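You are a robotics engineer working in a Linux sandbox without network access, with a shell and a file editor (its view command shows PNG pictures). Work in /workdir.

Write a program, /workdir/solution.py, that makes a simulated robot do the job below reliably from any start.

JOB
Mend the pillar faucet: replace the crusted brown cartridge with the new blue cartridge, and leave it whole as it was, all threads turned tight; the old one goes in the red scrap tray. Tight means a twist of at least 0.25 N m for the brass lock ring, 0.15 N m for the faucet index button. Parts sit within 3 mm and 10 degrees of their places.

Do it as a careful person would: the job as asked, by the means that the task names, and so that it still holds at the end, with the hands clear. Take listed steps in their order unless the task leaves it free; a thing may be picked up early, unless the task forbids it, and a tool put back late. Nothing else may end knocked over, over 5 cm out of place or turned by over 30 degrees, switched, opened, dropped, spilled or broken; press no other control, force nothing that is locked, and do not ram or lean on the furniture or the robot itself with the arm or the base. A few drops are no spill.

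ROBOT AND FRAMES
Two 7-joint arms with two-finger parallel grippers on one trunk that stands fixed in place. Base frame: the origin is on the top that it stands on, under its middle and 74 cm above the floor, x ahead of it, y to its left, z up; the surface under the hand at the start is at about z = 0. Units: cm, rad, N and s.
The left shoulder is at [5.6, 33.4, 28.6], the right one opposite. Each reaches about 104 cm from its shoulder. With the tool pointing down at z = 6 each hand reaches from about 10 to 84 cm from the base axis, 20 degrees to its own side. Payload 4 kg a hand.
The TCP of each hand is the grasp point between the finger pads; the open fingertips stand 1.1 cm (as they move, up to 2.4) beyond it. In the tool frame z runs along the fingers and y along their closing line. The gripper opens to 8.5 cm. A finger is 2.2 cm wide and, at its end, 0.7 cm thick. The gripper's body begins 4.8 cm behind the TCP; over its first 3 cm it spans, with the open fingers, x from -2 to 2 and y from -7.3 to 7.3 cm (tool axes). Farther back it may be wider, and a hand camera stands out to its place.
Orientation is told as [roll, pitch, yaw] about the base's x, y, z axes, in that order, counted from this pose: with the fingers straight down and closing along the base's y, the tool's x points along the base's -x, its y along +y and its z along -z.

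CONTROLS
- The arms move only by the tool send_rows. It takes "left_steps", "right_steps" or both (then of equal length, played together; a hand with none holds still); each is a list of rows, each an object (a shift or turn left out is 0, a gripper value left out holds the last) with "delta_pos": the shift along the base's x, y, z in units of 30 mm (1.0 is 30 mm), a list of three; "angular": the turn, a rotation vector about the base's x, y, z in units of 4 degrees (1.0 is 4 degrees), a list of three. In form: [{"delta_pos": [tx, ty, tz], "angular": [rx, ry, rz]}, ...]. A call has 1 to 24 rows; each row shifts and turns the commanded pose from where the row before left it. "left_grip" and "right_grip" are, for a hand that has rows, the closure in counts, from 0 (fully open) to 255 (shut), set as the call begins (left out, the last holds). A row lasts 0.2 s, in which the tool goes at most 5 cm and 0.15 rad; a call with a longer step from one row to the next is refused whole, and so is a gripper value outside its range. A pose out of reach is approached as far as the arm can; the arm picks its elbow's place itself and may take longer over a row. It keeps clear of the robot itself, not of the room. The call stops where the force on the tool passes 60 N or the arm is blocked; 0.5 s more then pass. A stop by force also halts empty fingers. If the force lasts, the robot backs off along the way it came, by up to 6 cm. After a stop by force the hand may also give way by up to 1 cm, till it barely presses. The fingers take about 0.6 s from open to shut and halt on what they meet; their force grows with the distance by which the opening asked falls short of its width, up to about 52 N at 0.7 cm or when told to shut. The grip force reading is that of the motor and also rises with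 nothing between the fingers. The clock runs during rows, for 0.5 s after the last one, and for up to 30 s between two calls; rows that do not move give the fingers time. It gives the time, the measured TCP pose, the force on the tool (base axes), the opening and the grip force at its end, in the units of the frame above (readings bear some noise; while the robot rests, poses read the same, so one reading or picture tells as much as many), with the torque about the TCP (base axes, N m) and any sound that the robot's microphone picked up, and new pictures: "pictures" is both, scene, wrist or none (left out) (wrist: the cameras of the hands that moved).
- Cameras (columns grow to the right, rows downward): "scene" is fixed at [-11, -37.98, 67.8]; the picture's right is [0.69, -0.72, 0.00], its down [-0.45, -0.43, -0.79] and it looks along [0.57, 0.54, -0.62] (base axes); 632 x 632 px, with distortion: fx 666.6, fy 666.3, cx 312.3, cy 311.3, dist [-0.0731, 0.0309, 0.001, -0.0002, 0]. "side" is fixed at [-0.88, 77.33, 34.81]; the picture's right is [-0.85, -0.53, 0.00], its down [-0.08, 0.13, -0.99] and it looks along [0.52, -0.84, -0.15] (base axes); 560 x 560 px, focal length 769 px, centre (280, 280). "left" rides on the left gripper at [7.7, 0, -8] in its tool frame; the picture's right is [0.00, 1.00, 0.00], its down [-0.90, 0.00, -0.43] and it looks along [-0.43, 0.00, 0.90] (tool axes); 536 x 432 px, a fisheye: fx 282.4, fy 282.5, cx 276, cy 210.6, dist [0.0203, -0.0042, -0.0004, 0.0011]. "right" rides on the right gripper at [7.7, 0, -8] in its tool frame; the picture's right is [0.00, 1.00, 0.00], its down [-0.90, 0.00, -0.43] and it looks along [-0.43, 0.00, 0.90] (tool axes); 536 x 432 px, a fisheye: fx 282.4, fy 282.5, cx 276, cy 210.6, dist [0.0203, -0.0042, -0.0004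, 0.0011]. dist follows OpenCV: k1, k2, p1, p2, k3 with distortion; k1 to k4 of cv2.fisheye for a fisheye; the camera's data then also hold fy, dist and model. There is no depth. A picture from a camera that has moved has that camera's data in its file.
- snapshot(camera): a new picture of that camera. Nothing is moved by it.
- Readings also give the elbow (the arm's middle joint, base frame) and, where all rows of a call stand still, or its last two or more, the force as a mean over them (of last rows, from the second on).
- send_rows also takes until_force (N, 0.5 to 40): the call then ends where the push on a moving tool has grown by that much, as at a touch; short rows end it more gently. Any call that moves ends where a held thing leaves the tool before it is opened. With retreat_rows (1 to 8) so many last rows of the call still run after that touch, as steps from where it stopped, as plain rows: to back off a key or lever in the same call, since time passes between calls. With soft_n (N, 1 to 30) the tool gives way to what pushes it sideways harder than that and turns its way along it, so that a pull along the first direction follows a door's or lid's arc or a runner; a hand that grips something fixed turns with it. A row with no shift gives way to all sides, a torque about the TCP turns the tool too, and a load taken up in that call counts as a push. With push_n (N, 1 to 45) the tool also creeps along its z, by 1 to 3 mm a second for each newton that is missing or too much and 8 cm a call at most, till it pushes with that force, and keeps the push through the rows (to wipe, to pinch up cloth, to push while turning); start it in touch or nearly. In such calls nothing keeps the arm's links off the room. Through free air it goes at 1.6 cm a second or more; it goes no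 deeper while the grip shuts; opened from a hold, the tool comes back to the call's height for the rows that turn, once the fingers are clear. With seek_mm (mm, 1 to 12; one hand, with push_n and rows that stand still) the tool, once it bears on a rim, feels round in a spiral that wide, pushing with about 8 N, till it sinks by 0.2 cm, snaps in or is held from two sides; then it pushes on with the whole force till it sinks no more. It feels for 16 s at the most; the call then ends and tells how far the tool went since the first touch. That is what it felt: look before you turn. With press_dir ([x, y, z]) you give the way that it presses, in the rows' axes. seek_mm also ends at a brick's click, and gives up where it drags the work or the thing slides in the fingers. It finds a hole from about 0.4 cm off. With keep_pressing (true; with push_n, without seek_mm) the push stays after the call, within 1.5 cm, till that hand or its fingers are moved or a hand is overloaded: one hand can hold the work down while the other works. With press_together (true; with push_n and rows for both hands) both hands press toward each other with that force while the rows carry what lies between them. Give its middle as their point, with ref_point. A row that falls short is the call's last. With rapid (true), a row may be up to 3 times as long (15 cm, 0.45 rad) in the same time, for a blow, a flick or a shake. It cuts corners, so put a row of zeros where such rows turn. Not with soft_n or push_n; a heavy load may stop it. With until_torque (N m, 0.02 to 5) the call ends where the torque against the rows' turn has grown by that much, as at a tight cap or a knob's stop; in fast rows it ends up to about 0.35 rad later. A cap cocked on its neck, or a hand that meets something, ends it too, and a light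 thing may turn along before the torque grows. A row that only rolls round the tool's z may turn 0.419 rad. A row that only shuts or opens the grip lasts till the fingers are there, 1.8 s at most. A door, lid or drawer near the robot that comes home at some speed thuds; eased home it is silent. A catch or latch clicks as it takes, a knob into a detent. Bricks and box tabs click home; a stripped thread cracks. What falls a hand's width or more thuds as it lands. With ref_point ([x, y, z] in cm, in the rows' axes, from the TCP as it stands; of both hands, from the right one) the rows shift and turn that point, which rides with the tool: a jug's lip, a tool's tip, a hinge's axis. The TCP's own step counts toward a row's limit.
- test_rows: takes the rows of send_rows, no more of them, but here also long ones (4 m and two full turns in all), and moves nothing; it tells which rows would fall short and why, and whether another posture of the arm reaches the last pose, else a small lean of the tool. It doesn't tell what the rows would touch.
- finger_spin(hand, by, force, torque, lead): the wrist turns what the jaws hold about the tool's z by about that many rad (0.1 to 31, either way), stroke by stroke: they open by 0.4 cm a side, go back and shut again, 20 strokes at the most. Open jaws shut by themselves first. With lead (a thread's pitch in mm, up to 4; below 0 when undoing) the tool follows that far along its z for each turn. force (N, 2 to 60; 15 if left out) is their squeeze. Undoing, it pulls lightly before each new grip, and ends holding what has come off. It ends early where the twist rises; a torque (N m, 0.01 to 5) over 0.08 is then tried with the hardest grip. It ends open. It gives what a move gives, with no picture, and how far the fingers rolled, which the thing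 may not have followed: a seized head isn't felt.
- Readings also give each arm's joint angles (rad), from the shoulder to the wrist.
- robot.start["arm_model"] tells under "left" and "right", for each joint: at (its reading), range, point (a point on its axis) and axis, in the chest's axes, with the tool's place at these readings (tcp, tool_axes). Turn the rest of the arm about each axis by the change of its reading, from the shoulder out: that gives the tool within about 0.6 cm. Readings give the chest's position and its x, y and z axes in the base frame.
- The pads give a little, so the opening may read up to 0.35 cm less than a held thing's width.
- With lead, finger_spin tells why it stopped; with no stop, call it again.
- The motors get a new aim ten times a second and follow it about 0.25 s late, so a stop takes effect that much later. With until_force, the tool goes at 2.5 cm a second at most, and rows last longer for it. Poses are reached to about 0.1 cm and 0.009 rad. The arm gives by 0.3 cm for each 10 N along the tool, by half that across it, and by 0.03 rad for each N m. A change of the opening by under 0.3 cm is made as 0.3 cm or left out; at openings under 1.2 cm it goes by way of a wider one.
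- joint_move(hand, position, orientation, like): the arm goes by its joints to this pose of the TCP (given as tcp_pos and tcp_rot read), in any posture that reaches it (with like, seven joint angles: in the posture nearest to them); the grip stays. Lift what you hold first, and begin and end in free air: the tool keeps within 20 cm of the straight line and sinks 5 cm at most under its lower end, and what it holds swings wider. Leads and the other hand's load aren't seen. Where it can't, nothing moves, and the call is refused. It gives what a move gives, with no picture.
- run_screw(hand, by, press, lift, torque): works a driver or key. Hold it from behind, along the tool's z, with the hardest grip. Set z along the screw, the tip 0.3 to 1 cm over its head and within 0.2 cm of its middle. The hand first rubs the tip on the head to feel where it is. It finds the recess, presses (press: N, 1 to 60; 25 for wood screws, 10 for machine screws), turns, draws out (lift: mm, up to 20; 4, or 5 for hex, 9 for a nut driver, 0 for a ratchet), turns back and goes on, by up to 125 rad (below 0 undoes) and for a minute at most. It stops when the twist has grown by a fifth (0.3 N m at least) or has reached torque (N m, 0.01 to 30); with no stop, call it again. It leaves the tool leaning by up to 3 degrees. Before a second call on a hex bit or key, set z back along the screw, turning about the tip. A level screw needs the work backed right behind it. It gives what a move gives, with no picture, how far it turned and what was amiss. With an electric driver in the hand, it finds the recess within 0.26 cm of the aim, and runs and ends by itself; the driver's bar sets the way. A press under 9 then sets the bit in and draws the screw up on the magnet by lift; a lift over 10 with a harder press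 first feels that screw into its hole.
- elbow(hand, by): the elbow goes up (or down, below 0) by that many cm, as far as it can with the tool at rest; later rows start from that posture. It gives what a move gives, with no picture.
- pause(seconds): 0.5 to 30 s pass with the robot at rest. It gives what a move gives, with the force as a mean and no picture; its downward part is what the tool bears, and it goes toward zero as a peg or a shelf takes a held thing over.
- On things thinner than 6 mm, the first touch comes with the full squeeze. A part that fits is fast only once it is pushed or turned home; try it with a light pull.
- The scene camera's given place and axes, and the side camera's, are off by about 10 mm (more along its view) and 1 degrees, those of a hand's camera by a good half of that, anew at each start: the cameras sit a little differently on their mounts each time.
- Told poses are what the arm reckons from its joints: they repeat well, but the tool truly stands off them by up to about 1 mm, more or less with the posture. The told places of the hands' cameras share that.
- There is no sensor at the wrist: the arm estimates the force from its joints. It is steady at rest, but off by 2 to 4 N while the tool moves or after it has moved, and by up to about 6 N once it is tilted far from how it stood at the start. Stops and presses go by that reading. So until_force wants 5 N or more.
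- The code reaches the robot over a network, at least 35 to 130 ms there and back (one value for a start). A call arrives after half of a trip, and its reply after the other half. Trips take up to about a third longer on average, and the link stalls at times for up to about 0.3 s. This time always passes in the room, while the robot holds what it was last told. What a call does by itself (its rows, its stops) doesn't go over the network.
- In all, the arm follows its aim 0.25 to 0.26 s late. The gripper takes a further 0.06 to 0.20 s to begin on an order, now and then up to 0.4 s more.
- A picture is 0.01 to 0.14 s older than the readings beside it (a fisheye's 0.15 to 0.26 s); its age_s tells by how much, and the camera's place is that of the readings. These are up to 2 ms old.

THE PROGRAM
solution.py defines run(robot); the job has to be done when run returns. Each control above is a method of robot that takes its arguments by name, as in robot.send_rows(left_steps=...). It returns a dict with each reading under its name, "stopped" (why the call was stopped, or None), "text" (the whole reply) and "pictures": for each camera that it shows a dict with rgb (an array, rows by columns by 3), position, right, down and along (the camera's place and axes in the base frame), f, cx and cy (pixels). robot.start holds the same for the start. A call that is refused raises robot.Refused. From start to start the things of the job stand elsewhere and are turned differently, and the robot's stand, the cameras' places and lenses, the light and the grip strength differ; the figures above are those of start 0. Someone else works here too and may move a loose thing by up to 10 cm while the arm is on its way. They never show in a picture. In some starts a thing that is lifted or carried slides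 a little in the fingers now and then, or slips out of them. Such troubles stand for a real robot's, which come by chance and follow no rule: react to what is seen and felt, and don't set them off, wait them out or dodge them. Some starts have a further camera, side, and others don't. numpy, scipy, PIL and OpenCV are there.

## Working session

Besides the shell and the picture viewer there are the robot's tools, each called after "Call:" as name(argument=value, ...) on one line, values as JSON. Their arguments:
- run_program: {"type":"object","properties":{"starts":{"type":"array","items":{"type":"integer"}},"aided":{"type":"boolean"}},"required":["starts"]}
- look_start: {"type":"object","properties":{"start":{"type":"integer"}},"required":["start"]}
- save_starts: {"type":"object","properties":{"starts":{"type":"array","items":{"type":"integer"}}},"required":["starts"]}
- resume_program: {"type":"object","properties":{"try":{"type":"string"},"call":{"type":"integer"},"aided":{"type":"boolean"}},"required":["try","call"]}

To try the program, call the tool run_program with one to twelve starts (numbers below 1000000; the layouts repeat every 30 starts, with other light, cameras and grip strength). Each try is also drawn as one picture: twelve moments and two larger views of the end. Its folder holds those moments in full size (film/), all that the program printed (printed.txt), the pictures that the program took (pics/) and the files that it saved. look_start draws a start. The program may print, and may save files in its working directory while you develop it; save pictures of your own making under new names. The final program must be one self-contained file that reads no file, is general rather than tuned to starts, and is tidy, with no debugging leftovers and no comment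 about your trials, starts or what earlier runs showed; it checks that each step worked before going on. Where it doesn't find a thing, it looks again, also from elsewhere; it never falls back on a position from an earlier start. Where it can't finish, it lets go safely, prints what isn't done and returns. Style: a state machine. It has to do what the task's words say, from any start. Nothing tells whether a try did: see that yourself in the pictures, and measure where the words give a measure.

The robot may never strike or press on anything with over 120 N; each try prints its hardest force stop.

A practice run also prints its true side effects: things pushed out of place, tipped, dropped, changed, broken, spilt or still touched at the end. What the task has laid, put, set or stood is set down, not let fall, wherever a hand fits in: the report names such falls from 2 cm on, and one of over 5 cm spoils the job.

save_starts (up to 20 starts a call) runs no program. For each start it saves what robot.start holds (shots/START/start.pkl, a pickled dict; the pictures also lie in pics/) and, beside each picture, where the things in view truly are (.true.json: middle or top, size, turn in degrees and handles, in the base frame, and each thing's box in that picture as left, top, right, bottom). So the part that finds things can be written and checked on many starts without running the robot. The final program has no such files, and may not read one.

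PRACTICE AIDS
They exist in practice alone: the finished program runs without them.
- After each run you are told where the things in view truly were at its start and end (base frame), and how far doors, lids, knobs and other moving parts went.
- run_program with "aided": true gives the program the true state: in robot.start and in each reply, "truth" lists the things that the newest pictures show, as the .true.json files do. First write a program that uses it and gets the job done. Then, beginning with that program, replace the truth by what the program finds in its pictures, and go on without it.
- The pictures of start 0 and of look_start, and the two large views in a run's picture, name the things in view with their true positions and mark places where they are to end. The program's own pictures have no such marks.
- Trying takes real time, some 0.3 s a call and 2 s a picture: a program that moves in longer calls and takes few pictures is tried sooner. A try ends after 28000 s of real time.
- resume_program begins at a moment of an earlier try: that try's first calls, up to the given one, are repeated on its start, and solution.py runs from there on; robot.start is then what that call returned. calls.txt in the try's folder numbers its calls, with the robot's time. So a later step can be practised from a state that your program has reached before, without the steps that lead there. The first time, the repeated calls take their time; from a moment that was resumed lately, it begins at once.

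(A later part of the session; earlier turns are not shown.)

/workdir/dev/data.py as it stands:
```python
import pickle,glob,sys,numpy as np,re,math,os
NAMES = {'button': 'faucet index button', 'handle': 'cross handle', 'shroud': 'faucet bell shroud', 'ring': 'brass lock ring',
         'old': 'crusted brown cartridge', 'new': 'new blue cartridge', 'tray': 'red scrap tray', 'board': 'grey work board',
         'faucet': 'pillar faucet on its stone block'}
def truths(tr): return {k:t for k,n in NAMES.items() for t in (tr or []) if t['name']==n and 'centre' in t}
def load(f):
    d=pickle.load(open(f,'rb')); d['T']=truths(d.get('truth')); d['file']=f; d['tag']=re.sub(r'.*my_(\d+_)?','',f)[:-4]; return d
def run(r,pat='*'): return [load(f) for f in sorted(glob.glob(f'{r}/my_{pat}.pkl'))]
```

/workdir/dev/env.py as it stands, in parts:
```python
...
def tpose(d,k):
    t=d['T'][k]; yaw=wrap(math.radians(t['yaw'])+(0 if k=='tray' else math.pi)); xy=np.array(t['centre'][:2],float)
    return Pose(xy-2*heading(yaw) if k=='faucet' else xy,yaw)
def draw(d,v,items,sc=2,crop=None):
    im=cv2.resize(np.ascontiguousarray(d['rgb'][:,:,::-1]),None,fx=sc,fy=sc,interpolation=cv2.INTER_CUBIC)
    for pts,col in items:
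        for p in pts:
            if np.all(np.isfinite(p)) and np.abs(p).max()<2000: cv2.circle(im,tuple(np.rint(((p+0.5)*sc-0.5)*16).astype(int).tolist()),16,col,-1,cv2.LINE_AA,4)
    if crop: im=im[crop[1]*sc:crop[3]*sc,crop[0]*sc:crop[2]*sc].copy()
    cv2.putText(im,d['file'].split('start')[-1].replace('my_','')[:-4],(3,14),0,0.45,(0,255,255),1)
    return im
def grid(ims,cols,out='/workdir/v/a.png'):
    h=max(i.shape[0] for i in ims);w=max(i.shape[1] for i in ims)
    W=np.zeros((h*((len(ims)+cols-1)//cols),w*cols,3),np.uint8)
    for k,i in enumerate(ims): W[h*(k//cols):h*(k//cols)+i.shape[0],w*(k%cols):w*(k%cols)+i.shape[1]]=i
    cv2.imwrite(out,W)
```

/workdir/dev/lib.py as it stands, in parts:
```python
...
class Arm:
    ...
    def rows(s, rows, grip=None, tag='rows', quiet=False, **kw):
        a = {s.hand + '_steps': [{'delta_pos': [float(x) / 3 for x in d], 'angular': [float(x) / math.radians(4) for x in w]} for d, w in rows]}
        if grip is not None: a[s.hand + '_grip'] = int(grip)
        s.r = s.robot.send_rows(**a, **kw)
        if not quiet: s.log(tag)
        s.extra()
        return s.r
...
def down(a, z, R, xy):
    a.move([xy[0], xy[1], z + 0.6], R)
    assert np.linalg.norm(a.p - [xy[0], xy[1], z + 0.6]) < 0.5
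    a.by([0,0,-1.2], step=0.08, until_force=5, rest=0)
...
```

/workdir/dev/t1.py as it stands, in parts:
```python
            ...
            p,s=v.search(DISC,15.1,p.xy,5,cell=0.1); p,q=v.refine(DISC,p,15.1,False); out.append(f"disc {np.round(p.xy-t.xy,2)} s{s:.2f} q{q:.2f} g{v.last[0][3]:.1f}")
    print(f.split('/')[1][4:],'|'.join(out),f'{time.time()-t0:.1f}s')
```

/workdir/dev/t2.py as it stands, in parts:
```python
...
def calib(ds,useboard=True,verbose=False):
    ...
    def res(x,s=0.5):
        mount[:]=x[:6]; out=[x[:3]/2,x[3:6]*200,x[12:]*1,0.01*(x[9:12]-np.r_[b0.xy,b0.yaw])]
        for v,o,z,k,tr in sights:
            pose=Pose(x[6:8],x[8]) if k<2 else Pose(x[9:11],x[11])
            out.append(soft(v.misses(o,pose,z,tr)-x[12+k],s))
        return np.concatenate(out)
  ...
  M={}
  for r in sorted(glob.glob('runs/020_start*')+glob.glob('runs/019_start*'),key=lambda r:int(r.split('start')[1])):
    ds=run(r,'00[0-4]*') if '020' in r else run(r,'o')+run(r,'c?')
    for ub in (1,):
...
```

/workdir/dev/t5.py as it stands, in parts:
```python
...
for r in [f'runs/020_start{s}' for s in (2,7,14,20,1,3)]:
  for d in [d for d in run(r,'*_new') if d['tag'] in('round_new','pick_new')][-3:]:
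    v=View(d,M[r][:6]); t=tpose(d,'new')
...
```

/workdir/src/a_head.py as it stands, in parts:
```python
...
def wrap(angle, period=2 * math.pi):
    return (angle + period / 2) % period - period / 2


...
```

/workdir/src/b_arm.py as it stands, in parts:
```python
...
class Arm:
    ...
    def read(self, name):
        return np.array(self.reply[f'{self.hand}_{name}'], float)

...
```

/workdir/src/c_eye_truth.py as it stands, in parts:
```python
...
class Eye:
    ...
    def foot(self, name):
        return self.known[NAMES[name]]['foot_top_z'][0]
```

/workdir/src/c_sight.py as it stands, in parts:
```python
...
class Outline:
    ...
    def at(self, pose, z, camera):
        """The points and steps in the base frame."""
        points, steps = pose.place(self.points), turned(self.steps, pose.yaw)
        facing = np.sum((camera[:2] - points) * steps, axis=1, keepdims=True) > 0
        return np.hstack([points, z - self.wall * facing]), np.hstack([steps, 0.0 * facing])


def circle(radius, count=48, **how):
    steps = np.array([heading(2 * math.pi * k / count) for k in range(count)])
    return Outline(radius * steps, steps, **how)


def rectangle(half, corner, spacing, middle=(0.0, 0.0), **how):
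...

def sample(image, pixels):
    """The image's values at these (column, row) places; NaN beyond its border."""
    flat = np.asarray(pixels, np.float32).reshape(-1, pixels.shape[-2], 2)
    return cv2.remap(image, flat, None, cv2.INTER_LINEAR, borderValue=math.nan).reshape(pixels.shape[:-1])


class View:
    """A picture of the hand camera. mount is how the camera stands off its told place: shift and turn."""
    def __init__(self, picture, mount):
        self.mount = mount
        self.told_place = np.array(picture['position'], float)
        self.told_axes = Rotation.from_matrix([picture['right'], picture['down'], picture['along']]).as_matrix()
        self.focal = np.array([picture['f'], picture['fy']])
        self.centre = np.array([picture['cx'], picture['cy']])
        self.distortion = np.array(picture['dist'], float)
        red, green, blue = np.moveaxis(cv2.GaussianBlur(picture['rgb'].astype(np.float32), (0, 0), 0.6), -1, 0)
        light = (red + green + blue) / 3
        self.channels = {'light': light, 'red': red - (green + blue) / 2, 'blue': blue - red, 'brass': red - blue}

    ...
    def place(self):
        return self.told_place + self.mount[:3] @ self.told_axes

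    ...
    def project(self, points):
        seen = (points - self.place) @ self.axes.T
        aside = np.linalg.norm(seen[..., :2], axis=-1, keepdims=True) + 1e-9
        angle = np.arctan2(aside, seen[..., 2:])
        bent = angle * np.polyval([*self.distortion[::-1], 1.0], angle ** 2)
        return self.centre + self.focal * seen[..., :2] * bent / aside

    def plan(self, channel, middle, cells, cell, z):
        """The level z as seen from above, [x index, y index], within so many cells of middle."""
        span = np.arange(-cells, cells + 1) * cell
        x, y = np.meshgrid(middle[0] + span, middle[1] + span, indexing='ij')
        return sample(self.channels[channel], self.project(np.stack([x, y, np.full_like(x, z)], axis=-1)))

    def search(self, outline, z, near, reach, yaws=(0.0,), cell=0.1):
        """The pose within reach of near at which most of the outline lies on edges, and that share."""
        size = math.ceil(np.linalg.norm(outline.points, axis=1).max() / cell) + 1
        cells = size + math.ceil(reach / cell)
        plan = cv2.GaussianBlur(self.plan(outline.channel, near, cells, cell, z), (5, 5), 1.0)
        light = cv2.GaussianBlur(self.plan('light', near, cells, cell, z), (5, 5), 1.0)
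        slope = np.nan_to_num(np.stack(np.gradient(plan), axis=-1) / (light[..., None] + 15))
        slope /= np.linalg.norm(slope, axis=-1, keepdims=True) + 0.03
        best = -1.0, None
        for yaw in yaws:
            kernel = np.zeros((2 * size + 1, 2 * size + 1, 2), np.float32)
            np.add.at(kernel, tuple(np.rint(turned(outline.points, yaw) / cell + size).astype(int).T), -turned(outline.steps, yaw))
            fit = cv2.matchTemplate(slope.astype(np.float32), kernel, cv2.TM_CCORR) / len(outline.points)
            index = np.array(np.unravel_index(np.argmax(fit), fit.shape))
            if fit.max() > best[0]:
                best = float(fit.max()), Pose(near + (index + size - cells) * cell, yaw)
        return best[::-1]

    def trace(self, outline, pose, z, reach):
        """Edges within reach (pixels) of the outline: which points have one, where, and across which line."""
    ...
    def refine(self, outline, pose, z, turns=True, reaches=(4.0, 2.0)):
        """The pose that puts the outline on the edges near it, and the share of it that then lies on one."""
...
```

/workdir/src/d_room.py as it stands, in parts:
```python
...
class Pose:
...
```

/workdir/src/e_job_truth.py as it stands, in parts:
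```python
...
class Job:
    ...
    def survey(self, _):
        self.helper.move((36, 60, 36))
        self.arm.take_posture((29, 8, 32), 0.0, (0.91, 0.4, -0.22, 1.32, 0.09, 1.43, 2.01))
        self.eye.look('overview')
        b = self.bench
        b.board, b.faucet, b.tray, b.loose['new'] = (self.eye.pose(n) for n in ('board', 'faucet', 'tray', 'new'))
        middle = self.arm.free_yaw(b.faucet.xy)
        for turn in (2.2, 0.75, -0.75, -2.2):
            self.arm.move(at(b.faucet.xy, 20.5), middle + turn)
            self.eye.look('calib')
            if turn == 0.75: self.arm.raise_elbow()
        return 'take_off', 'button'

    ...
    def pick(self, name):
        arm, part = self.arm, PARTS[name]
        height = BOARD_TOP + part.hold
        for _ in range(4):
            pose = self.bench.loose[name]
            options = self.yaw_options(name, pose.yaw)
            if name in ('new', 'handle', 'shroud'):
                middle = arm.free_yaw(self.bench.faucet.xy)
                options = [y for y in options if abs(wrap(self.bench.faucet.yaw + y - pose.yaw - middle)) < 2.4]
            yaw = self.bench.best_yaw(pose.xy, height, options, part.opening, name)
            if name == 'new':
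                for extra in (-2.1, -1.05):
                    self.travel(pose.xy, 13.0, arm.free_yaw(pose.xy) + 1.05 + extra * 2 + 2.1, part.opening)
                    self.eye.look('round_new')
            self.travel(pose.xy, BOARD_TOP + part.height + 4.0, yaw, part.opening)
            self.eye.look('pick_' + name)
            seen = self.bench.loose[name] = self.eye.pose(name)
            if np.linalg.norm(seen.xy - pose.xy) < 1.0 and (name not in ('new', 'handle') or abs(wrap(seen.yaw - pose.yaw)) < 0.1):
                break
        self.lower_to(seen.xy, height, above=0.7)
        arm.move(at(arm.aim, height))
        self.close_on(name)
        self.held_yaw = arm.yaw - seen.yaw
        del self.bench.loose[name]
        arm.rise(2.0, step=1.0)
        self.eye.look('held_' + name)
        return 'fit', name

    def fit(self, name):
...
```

```bash
cd /workdir && python - <<'E'
s=open('src/c_sight.py').read()
s=s.replace('''    def search(self, outline, z, near, reach, yaws=(0.0,), cell=0.1):
        """The pose within reach of near at which most of the outline lies on edges, and that share."""
        size = math.ceil(np.linalg.norm(outline.points, axis=1).max() / cell) + 1
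        cells = size + math.ceil(reach / cell)
        plan = cv2.GaussianBlur(self.plan(outline.channel, near, cells, cell, z), (5, 5), 1.0)
        light = cv2.GaussianBlur(self.plan('light', near, cells, cell, z), (5, 5), 1.0)
''','''    def search(self, outline, z, near, reach, yaws=(0.0,), cell=0.1, allowed=None):
        """The pose within reach of near at which the outline lies best on edges, and how well (0 to 1)."""
        size, cells = math.ceil(np.linalg.norm(outline.points, axis=1).max() / cell) + 1, math.ceil(reach / cell)
        places = grid(near, cells, cell)
        valid = True if allowed is None else allowed(places)
        plan, light = (cv2.GaussianBlur(self.values(channel, grid(near, cells + size, cell), z), (5, 5), 1.0)
                       for channel in (outline.channel, 'light'))
''')
s=s.replace('''            fit = cv2.matchTemplate(slope.astype(np.float32), kernel, cv2.TM_CCORR) / len(outline.points)
            index = np.array(np.unravel_index(np.argmax(fit), fit.shape))
            if fit.max() > best[0]:
                best = float(fit.max()), Pose(near + (index + size - cells) * cell, yaw)
        return best[::-1]
''','''            fit = valid * cv2.matchTemplate(slope.astype(np.float32), kernel, cv2.TM_CCORR) / len(outline.points)
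            if fit.max() > best[1]:
                best = Pose(places.reshape(-1, 2)[np.argmax(fit)], yaw), float(fit.max())
        return best
''').replace("best = -1.0, None","best = None, -1.0")
s=s.replace('''    def plan(self, channel, middle, cells, cell, z):
        """The level z as seen from above, [x index, y index], within so many cells of middle."""
        span = np.arange(-cells, cells + 1) * cell
        x, y = np.meshgrid(middle[0] + span, middle[1] + span, indexing='ij')
        return sample(self.channels[channel], self.project(np.stack([x, y, np.full_like(x, z)], axis=-1)))
''','''    def values(self, channel, places, z):
        """What the picture shows at these (x, y) places and heights."""
        x, y, z = np.broadcast_arrays(places[..., 0], places[..., 1], z)
        return sample(self.channels[channel], self.project(np.stack([x, y, z], axis=-1)))

    def tint(self, channel, places, z):
        """The strength of a colour, whatever the light."""
        return np.nan_to_num(self.values(channel, places, z) / (self.values('light', places, z) + 15))
''')
s=s.replace('''def sample(image, pixels):''','''def grid(middle, cells, cell):
    span = np.arange(-cells, cells + 1) * cell
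    return middle + np.stack(np.meshgrid(span, span, indexing='ij'), axis=-1)


def sample(image, pixels):''')
open('src/c_sight.py','w').write(s)
s=open('dev/t2.py').read().replace("x[3:6]*200","x[3:6]*500"); open('dev/t2.py','w').write(s)
E
python dev/t2.py | cut -c1-100
cat > dev/t6.py <<'E'
from env import *
from collections import defaultdict
M=pickle.load(open('dev/mounts.pkl','rb'))
MARKS={'button': (circle(1.12),1.4,(0.,)),'handle':(circle(1.2,24)+-rectangle((0.52,0.52),0.12,0.13),1.8,np.arange(0,np.pi/2,0.13)),'shroud':(-circle(1.12),3.0,(0.,)),
 'ring':(circle(2.15,channel='brass')+-circle(1.12,24),1.8,(0.,)),'new':(circle(1.03,channel='brass'),5.0,(0.,))}
BLOCK=rectangle((8.5,6.2),0.5,0.3,(2,0),wall=1.7)
S=defaultdict(list)
for r in sorted(glob.glob('runs/020_start*')):
  x=M[r]; ds=run(r); off=x[6:8]-tpose(ds[0],'faucet').xy; E=[]
  for d in ds:
    v=View(d,x[:6]); st,_,nm=d['tag'].partition('_')
    if st in('off','on','up','fitted'):
        t=tpose(d,'faucet'); p,s=v.search(BLOCK,2.65,t.xy,1.0,t.yaw+np.arange(-2,3)*0.03,0.15); p,q=v.refine(BLOCK,p,2.65); e=p.xy-t.xy-off
        S['block '+st].append((np.linalg.norm(e),abs(math.degrees(p.yaw-t.yaw)),s,q))
    if st in('set','pick') and nm in MARKS:
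        o,h,yaws=MARKS[nm]; t=tpose(d,nm); p,s=v.search(o,0.8+h,t.xy,1.5,yaws,0.07); p,q=v.refine(o,p,0.8+h,nm=='handle',(3,2))
        S[nm].append((np.linalg.norm(p.xy-t.xy-off),abs(math.degrees(wrap(p.yaw-t.yaw,np.pi/2))) if nm=='handle' else v.last[0][3],s,q))
for k,a in S.items(): a=np.array(a); print(k,len(a),'med',np.round(np.median(a,0),2),'max',np.round(a.max(0),2),'min',np.round(a.min(0),2),'p90',np.round(np.percentile(a[:,0],90),2))
E
python dev/t6.py
```

```text
Traceback (most recent call last):
  File "/workdir/dev/t2.py", line 39, in <module>
    t0=time.time(); x,vs,sights,fit=calib(ds,ub); t=tpose(ds[0],'faucet'); P=Pose(x[6:8],x[8])
                                    ~~~~~^^^^^^^
  File "/workdir/dev/t2.py", line 12, in calib
    p,s=v.search(BLOCK,2.65,f0.xy,2.5,f0.yaw+np.arange(-2,3)*0.02,0.15); p,q=v.refine(BLOCK,p,2.65,reaches=(7,4)); sights.append((v,BLOCK,2.65,0,v.trace(BLOCK,p,2.65,6)))
        ~~~~~~~~^^^^^^^^^^^^^^^^^^^^^^^^^^^^^^^^^^^^^^^^^^^^^^^^^^^^^^^
  File "sol", line 426, in search
  File "/workdir/dev/env.py", line 18, in grid
    h=max(i.shape[0] for i in ims);w=max(i.shape[1] for i in ims)
  File "/workdir/dev/env.py", line 18, in <genexpr>
    h=max(i.shape[0] for i in ims);w=max(i.shape[1] for i in ims)
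          ~~~~~~~^^^
IndexError: tuple index out of range
Traceback (most recent call last):
  File "/workdir/dev/t6.py", line 13, in <module>
    t=tpose(d,'faucet'); p,s=v.search(BLOCK,2.65,t.xy,1.0,t.yaw+np.arange(-2,3)*0.03,0.15); p,q=v.refine(BLOCK,p,2.65); e=p.xy-t.xy-off
                             ~~~~~~~~^^^^^^^^^^^^^^^^^^^^^^^^^^^^^^^^^^^^^^^^^^^^^^^^^^^^^
  File "sol", line 426, in search
  File "/workdir/dev/env.py", line 18, in grid
    h=max(i.shape[0] for i in ims);w=max(i.shape[1] for i in ims)
  File "/workdir/dev/env.py", line 18, in <genexpr>
    h=max(i.shape[0] for i in ims);w=max(i.shape[1] for i in ims)
          ~~~~~~~^^^
IndexError: tuple index out of range
```

```bash
cd /workdir && sed -i 's/^def grid(ims/def sheet(ims/' dev/env.py && sed -i 's/^grid(ims/sheet(ims/' dev/t[345].py && python dev/t2.py | cut -c1-100; python dev/t6.py
```

```text
020_start1 1 [ 0.48 -0.27  0.86] [ 0.55 -0.26 -0.12] err [0.08 0.03] -0.1 g [-0.01 -0.22  0.39] blk 
019_start1 1 [ 0.47 -0.27  0.82] [ 0.62 -0.26 -0.05] err [0.1  0.02] 0.1 g [ 0.06 -0.18  0.26] blk [
020_start2 1 [-0.08 -0.28  0.65] [-0.11  0.27  0.23] err [-0.04  0.01] 0.1 g [ 0.07 -0.11  0.28] blk
020_start3 1 [-0.32 -0.43  0.39] [ 0.45 -0.08 -0.22] err [-0.04  0.05] -0.7 g [ 0.5   0.13 -0.24] bl
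019_start3 1 [-0.37 -0.34  0.64] [ 0.23 -0.18 -0.  ] err [-0.03  0.04] -0.6 g [-0.06 -0.06  0.78] bl
020_start7 1 [ 0.23 -0.31 -1.01] [0.17 0.04 0.26] err [-0.    0.03] 0.0 g [-0.06  0.24  0.2 ] blk [ 
019_start7 1 [ 0.28 -0.33 -1.03] [0.17 0.07 0.26] err [0.   0.06] 0.0 g [0.02 0.28 0.17] blk [ 7  2 
020_start8 1 [-0.03  0.63  0.6 ] [ 0.21 -0.08 -0.31] err [-0.01 -0.08] -0.6 g [0.36 0.01 0.19] blk [
019_start8 1 [0.02 0.61 0.74] [ 0.15  0.07 -0.49] err [-0.01 -0.1 ] -0.5 g [ 0.13 -0.19  0.6 ] blk [
019_start11 1 [-0.05  0.03  0.8 ] [ 0.29  0.24 -0.1 ] err [-0.05  0.09] -1.2 g [-0.02 -0.19  0.38] b
020_start13 1 [ 0.54 -0.25  0.77] [-0.01 -0.03  0.06] err [-0.06  0.01] -0.4 g [ 0.25 -0.06  0.72] b
019_start13 1 [ 0.49 -0.25  0.74] [-0.06 -0.11  0.07] err [-0.02  0.  ] -0.3 g [0.3  0.01 0.63] blk 
020_start14 1 [0.52 0.23 0.97] [-0.2  -0.25  0.07] err [-0.03 -0.09] 0.1 g [ 0.17 -0.14  0.12] blk [
019_start14 1 [0.44 0.21 0.94] [-0.25 -0.34  0.14] err [-0.04 -0.08] 0.2 g [0.18 0.1  0.15] blk [43 
019_start19 1 [-0.3   0.17  0.15] [0.4  0.38 0.23] err [-0.03  0.05] -0.1 g [-0.02 -0.08  0.79] blk 
020_start20 1 [ 0.53 -0.68 -0.98] [ 0.64 -0.36 -0.17] err [-0.05 -0.08] -0.9 g [-0.08 -0.04  0.65] b
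019_start20 1 [ 0.49 -0.74 -1.06] [ 0.79 -0.47 -0.21] err [-0.03 -0.03] -0.9 g [0.02 0.07 0.48] blk 
019_start21 1 [-0.35  0.02  1.21] [-0.48  0.2   0.12] err [0.04 0.01] 0.5 g [ 0.31 -0.06  0.26] blk 
block off 40 med [0.07 0.34 0.78 0.9 ] max [0.16 0.84 0.86 0.99] min [0.02 0.   0.69 0.8 ] p90 0.12
block up 40 med [0.08 0.33 0.74 0.84] max [0.24 0.8  0.85 0.94] min [0.01 0.02 0.63 0.75] p90 0.15
button 12 med [ 0.11 -0.01  0.87  0.95] max [0.19 0.32 0.89 1.  ] min [ 0.05 -0.65  0.83  0.77] p90 0.18
handle 12 med [0.09 0.15 0.75 0.76] max [0.21 1.4  0.82 0.83] min [0.04 0.02 0.71 0.67] p90 0.18
shroud 13 med [0.08 0.16 0.89 1.  ] max [0.32 0.48 0.9  1.  ] min [ 0.02 -0.26  0.87  0.98] p90 0.13
ring 14 med [0.14 0.31 0.89 0.81] max [0.25 1.25 0.91 0.96] min [0.04 0.18 0.74 0.76] p90 0.18
new 6 med [0.09 0.37 0.74 0.84] max [0.44 1.16 0.83 0.85] min [ 0.04 -0.04  0.69  0.44] p90 0.3
block on 24 med [0.06 0.36 0.76 0.86] max [0.2  0.94 0.85 0.93] min [0.01 0.02 0.69 0.77] p90 0.15
block fitted 23 med [0.08 0.28 0.8  0.9 ] max [0.23 0.92 0.87 0.98] min [0.01 0.04 0.7  0.81] p90 0.18
```

```bash
cd /workdir && cat > dev/t7.py <<'E'
from env import *
from collections import defaultdict
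M=pickle.load(open('dev/mounts.pkl','rb'))
MARKS={'button': (circle(1.12),1.4,(0.,)),'handle':(circle(1.2,24)+-rectangle((0.52,0.52),0.12,0.13),1.8,np.arange(0,np.pi/2,0.2)),'shroud':(-circle(1.12),3.0,(0.,)),
 'ring':(circle(2.15,channel='brass')+-circle(1.12,24),1.8,(0.,)),'new':(circle(1.03,channel='brass'),5.0,(0.,)),'old':(circle(1.03,channel='brass'),5.4,(0.,))}
S=defaultdict(list); bad=[]
for r in sorted(glob.glob('runs/020_start*')):
  x=M[r]; ds=run(r)
  for d in ds:
    st,_,nm=d['tag'].partition('_')
    if st not in('off','fitted','overview') and d['tag']!='set_old': continue
    v=View(d,x[:6]); f=tpose(d,'faucet') if 'faucet' in d['T'] else f
    loose={k:tpose(d,k) for k in MARKS if k in d['T'] and d['T'][k]['foot_top_z'][0]<1.5}
    for k,t in loose.items():
        o,h,yaws=MARKS[k]; px=v.project(at(t.xy,0.8+h))
        if not(25<px[0]<510 and 20<px[1]<260) or np.linalg.norm(t.xy-v.place[:2])>20: continue
        p,s=v.search(o,0.8+h,t.xy,0.5,yaws,0.1)
        def allowed(P):
            ok=np.linalg.norm(P-t.xy,axis=-1)>2
            for kk,tt in loose.items():
                if kk!=k: ok&=np.linalg.norm(P-tt.xy,axis=-1)>3.0
            top=v.place[:2]+(f.xy-v.place[:2])*(v.place[2]-0.8-h)/(v.place[2]-15)
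            for a in np.linspace(0,1,8): ok&=np.linalg.norm(P-(f.xy+a*(top-f.xy)),axis=-1)>3.5
            return ok
        p2,s2=v.search(o,0.8+h,t.xy,13,yaws,0.1,allowed)
        S[k].append((s,s2))
        if s2>s-0.08: bad.append(draw(d,v,[(v.project(o.at(p,0.8+h,v.place)[0]),(0,255,0)),(v.project(o.at(p2,0.8+h,v.place)[0]),(0,0,255))],1)); cv2.putText(bad[-1],f'{k} {s:.2f} {s2:.2f}',(3,34),0,0.6,(0,255,255),1)
for k,a in S.items(): a=np.array(a); print(k,len(a),'true',np.round(np.percentile(a[:,0],[0,5,25,50]),2),'false',np.round(np.percentile(a[:,1],[50,75,95,100]),2))
print(len(bad)); sheet(bad[::max(1,len(bad)//12)][:12],4)
E
python dev/t7.py
```

```text
button 40 true [0.32 0.81 0.86 0.88] false [0.54 0.56 0.58 0.63]
handle 19 true [0.67 0.68 0.69 0.71] false [0.39 0.43 0.48 0.51]
old 15 true [0.   0.02 0.1  0.24] false [0.54 0.58 0.63 0.67]
shroud 14 true [0.84 0.86 0.89 0.9 ] false [0.54 0.56 0.61 0.64]
ring 5 true [0.85 0.85 0.88 0.89] false [0.37 0.38 0.39 0.39]
new 27 true [0.55 0.57 0.7  0.78] false [0.4  0.48 0.54 0.62]
17
```

View /workdir/v/a.png

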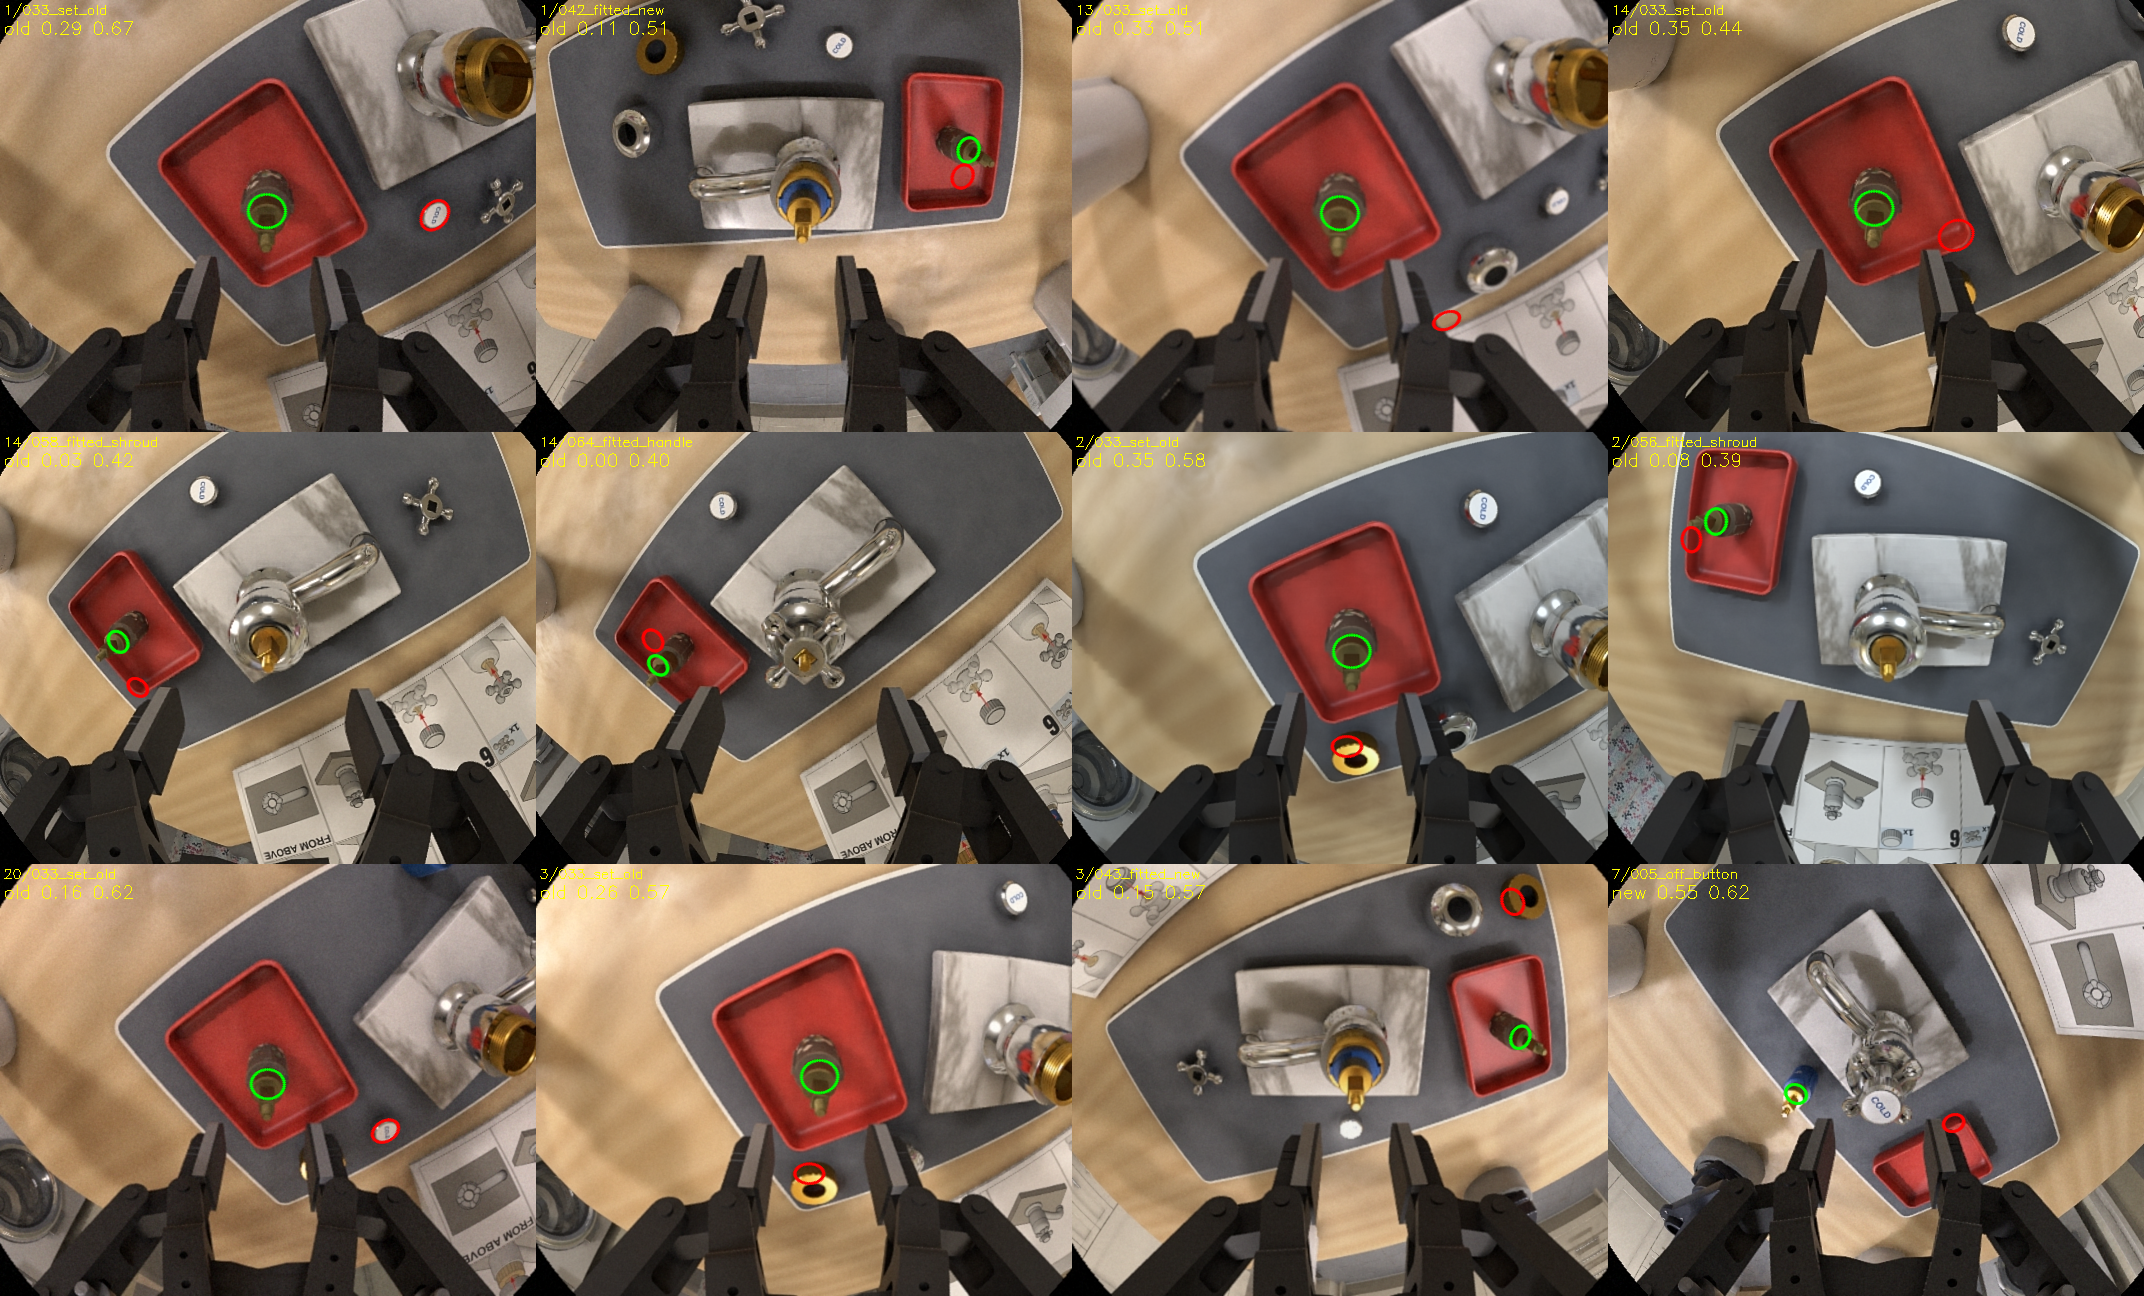

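```bash
cd /workdir && cp -r src src_aided && rm src/c_eye_truth.py src/e_job_truth.py && cat > src/a_head.py <<'E'
"""Replaces the cartridge of a pillar faucet with the right arm and its hand camera.

Units are cm, rad, N and N m in the base frame. The hand works with its fingers down;
"yaw" is its turn about the vertical, at which the camera sits on the side yaw + pi.
"""
import math
from dataclasses import dataclass
from enum import Enum, auto

import cv2
import numpy as np
from scipy.optimize import least_squares
from scipy.spatial.transform import Rotation
import pickle, traceback  # DEV


def LOG(*a):  # DEV
    with open('my_log.txt', 'a') as f: print(*a, file=f)  # DEV


@dataclass(frozen=True)
class Part:
    label: str
    radius: float       # of its outline
    height: float
    seat: float         # height of its foot in the whole faucet
    hold: float         # TCP over its foot while it is held
    width: float        # between the fingers while it is held
    opening: float      # of the fingers on their way to it
    face: float         # height over its foot of the face on which the fingertips feel and press it
    straddle: float     # opening of the fingers for that
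    pitch: float = 0.0  # of its thread
    twist: float = 0.0  # to which it is tightened


PARTS = {
    'button': Part('index button', 1.3, 1.4, 13.7, 2.7, 2.55, 4.4, 1.4, 1.4, pitch=0.15, twist=0.27),
    'handle': Part('cross handle', 2.9, 1.8, 11.9, 2.55, 3.81, 6.5, 1.8, 1.4),
    'shroud': Part('bell shroud', 2.55, 3.0, 8.8, 2.35, 5.05, 6.8, 3.0, 2.4),
    'ring': Part('lock ring', 2.25, 1.8, 9.0, 2.45, 4.37, 6.0, 1.8, 2.8, pitch=0.2, twist=0.5),
    'old': Part('old cartridge', 1.65, 7.9, 6.8, 6.1, 2.1, 4.0, 5.0, 1.4),
    'new': Part('new cartridge', 1.65, 7.9, 6.8, 7.5, 0.88, 3.0, 5.0, 1.4),
}
THREAD_TURNS = 4
FAUCET_TOP, STUD_TOP, NECK_TOP = 15.1, 14.7, 10.0
BOARD_TOP, BOARD_HALF = 0.8, (26.5, 13.5)
BLOCK_TOP, BLOCK_HALF, BLOCK_SHIFT = 2.8, (8.5, 6.2), 2.0
TRAY_FLOOR, TRAY_RIM, TRAY_HALF = 1.2, 3.2, (5.0, 6.5)
TRAVEL_HEIGHT = 19.5


class Trouble(Exception):
    """A step did not go as it should."""


class Dropped(Trouble):
    """The held part has left the fingers."""


def wrap(angle, period=2 * math.pi):
    return (angle + period / 2) % period - period / 2


def heading(angle):
    return np.array([math.cos(angle), math.sin(angle)])


def bearing(vector):
    return math.atan2(vector[1], vector[0])


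def distance(a, b):
    """Level distance between places."""
    return np.linalg.norm(np.asarray(a)[..., :2] - np.asarray(b)[..., :2], axis=-1)


def turned(points, angle):
    """Points (x, y) turned about the origin."""
    return np.asarray(points) @ np.array([heading(angle), heading(angle + math.pi / 2)])


def at(xy, z):
    return np.array([xy[0], xy[1], z], float)
E
cat > src/b_arm.py <<'E'


# ---------------------------------------------------------------------------- arm

TOOL_DOWN = np.diag([-1.0, 1.0, -1.0])
UP = np.array([0.0, 0.0, 1.0])
STILL = (np.zeros(3), np.zeros(3))
UPRIGHT = np.zeros(3)
SHOULDERS = {'right': np.array([6.0, -33.0, 28.6]), 'left': np.array([6.0, 33.0, 28.6])}
SHOULDER_TO_WRIST, WRIST_TO_TCP, TCP_TO_TIPS = 71.5, 31.0, 2.36
FINGER_HALF_WIDTH = 1.1
YAW_RANGE = 2.5


def tool_axes(yaw, lean=UPRIGHT):
    """Axes of a tool that is turned by yaw and then tipped by the rotation vector lean."""
    return (Rotation.from_rotvec(lean) * Rotation.from_euler('z', yaw)).as_matrix() @ TOOL_DOWN


def turn_between(axes_from, axes_to):
    return Rotation.from_matrix(axes_to @ axes_from.T).as_rotvec()


def free_yaw(xy):
    """The yaw at which the right arm's last joint is in the middle of its range."""
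    return bearing(np.asarray(xy)[:2] - SHOULDERS['right'][:2]) - math.pi


def within_range(xy, yaws):
    """Those of the yaws that the right hand can take at this place, as it counts them."""
    middle = free_yaw(xy)
    return [middle + wrap(yaw - middle) for yaw in yaws if abs(wrap(yaw - middle)) < YAW_RANGE]


def lean_to_reach(xy):
    """The right hand stands upright, unless the place is so far that its wrist has to stay nearer."""
    shoulder = SHOULDERS['right']
    for angle in np.arange(0.0, 0.6, 0.1):
        if math.hypot(distance(xy, shoulder) - WRIST_TO_TCP * math.sin(angle),
                      TRAVEL_HEIGHT + WRIST_TO_TCP * math.cos(angle) - shoulder[2]) < SHOULDER_TO_WRIST:
            return angle * at(heading(free_yaw(xy) + math.pi / 2), 0.0)
    raise Trouble('a place is out of reach')


class Arm:
    """One arm. Rows count from the commanded pose, so it keeps track of that: aim and aim_axes."""

    def __init__(self, robot, hand):
        self.robot, self.hand, self.reply = robot, hand, robot.start
        self.sounds = ''
        self.held_width = None
        self.yaw, self.lean = 0.0, UPRIGHT
        self.aim_at_measured()

    def read(self, name):
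        return np.array(self.reply[f'{self.hand}_{name}'], float)

    @property
    def pos(self):
        return self.read('tcp_pos')

    @property
    def axes(self):
        return Rotation.from_euler('xyz', self.read('tcp_rot')).as_matrix() @ TOOL_DOWN

    @property
    def width(self):
        return float(self.read('gripper_width'))

    @property
    def holding(self):
        return self.held_width is not None

    @property
    def push(self):
        """Force with which the tool presses down."""
        return self.read('contact_force')[2]

    @property
    def twist(self):
        """Torque with which the tool turns clockwise, seen from above."""
        return self.read('ft_torque')[2]

    def aim_at_measured(self, roll=0.0):
        """Takes over the measured pose; roll is about how far the last joint has turned meanwhile."""
        self.aim, self.aim_axes = self.pos, self.axes
        axis = np.cross(UP, -self.aim_axes[:, 2])
        sine = np.linalg.norm(axis)
        lean = axis * (math.asin(min(sine, 1.0)) / sine if sine > 1e-9 else 1.0)
        if np.linalg.norm(lean - self.lean) > 0.03:
            self.lean = lean if np.linalg.norm(lean) > 0.03 else UPRIGHT
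        level = Rotation.from_rotvec(-self.lean).as_matrix() @ self.aim_axes
        self.yaw += roll + wrap(bearing(-level[:2, 0]) - self.yaw - roll)

    def call(self, control, **arguments):
        """Runs a control; true if the arm got where it was sent."""
        last_joint = self.read('joint angles')[6]
        try:
            self.reply = getattr(self.robot, control)(**arguments)
        except self.robot.Refused as refusal:
            raise Trouble(f'a move was refused: {refusal}') from None
        self.log(control)  # DEV
        text, stopped = self.reply['text'], self.reply['stopped'] or ''
        self.sounds += ' '.join(line for line in text.split('\n') if line.startswith('heard'))
        lost = self.holding and ('left the tool' in stopped or self.width < self.held_width - 0.45)
        short = bool(stopped) or (control == 'send_rows' and 'out of reach' in text)
        if lost or (short and "on the row's line" not in stopped):
            self.aim_at_measured(self.read('joint angles')[6] - last_joint)
        if lost:
            self.held_width = None
            raise Dropped('the part slipped out of the fingers')
        return not short

    def log(self, control):  # DEV
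        r = self.reply; h = self.hand  # DEV
        LOG(f"[{r['time']:.1f}] {h[0]} {getattr(self, 'note', '') or control}: p={r[h+'_tcp_pos']} rot={r[h+'_tcp_rot']} F={r[h+'_contact_force']} Tz={r[h+'_ft_torque'][2]} w={r[h+'_gripper_width']} gf={r[h+'_grip_force']} j7={r[h+'_joint angles'][6]} e={np.round(r[h+'_elbow']).astype(int).tolist()}".replace(', ', ' '))  # DEV
        self.note = ''  # DEV
        for l in r['text'].split('\n'):  # DEV
            if not l.startswith(('left_', 'right_', 'time', 'chest')) and 'joints allow' not in l and control != 'elbow': LOG('     |', l[:150])  # DEV

    def play(self, rows, opening=None, **options):
        """Plays rows of (shift, turn); true if all of them ran to their end."""
        if opening is not None:
            options[f'{self.hand}_grip'] = int(round(np.clip(255 - opening / 8.5 * 252, 0, 255)))
            self.held_width = None
        for first in range(0, len(rows), 24):
            some = rows[first:first + 24]
            options[f'{self.hand}_steps'] = [{'delta_pos': (shift / 3).tolist(), 'angular': (turn / math.radians(4)).tolist()}
                                             for shift, turn in some]
            self.note = f"n={len(some)} d={np.round(sum(p[0] for p in some), 2).tolist()} w={sum(p[1] for p in some)[2]:.2f} o={opening}"  # DEV
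            if not self.call('send_rows', **options):
                if "on the row's line" in (self.reply['stopped'] or ''):
                    along = some[0][0] / (np.linalg.norm(some[0][0]) + 1e-9)
                    self.aim = self.aim + along * np.dot(self.pos - self.aim, along)
                return False
            for shift, turn in some:
                self.aim = self.aim + shift
                self.aim_axes = Rotation.from_rotvec(turn).as_matrix() @ self.aim_axes
        return True

    def move(self, target=None, yaw=None, lean=None, step=4.0, rest=0, **options):
        """Goes in a straight line; what is left out stays as it is commanded. True if it got there."""
        target = self.aim if target is None else np.asarray(target, float)
        yaw = self.yaw if yaw is None else yaw
        lean = self.lean if lean is None else lean
        for _ in range(3):
            if self.play(self.rows_to(target, yaw, lean, step) + [STILL] * rest, **options):
                self.yaw, self.lean = yaw, lean
                return True
            if 'left the tool' not in (self.reply['stopped'] or ''):
                break
        return False

    def rows_to(self, target, yaw, lean, step):
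        shift, roll = target - self.aim, yaw - self.yaw
        tip = np.linalg.norm(lean - self.lean) + np.linalg.norm(turn_between(self.aim_axes, tool_axes(self.yaw, self.lean)))
        only_roll = np.linalg.norm(shift[:2]) + tip + np.linalg.norm(lean) < 1e-6 and abs(shift[2]) < 0.035 * abs(roll)
        count = max(1, math.ceil(np.linalg.norm(shift) / step - 1e-6), math.ceil((abs(roll) + tip) / (0.41 if only_roll else 0.14)))
        poses = [self.aim_axes] + [tool_axes(self.yaw + roll * k / count, self.lean + (lean - self.lean) * k / count)
                                   for k in range(1, count + 1)]
        return [(shift / count, turn_between(a, b)) for a, b in zip(poses, poses[1:])]

    def rise(self, by, **options):
        return self.move(self.aim + by * UP, **options)

    def rest(self):
        self.play([STILL] * 3)

    def set_fingers(self, opening):
        self.play([STILL], opening)

    def seize(self, width, tolerance=0.3):
        """Shuts the fingers; true if they then hold something of this width."""
        self.set_fingers(0.0)
        if abs(self.width - width) <= tolerance:
            self.held_width = self.width
        return self.holding

    def touch_down(self, lowest, force=6.0, step=0.2):
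        """Goes down until it touches; false if nothing was met above the height lowest."""
        return not self.move(at(self.aim, lowest), step=step, until_force=force)

    def settle(self, target):
        """Takes out what is left between the measured pose and the commanded one at the target."""
        for _ in range(2):
            miss = target - self.pos
            askew = np.linalg.norm(turn_between(self.axes, self.aim_axes)) > 0.007
            if np.linalg.norm(miss[:2]) < 0.08 and abs(miss[2]) < 0.15 and not askew:
                return
            if askew:
                self.aim_axes = self.axes
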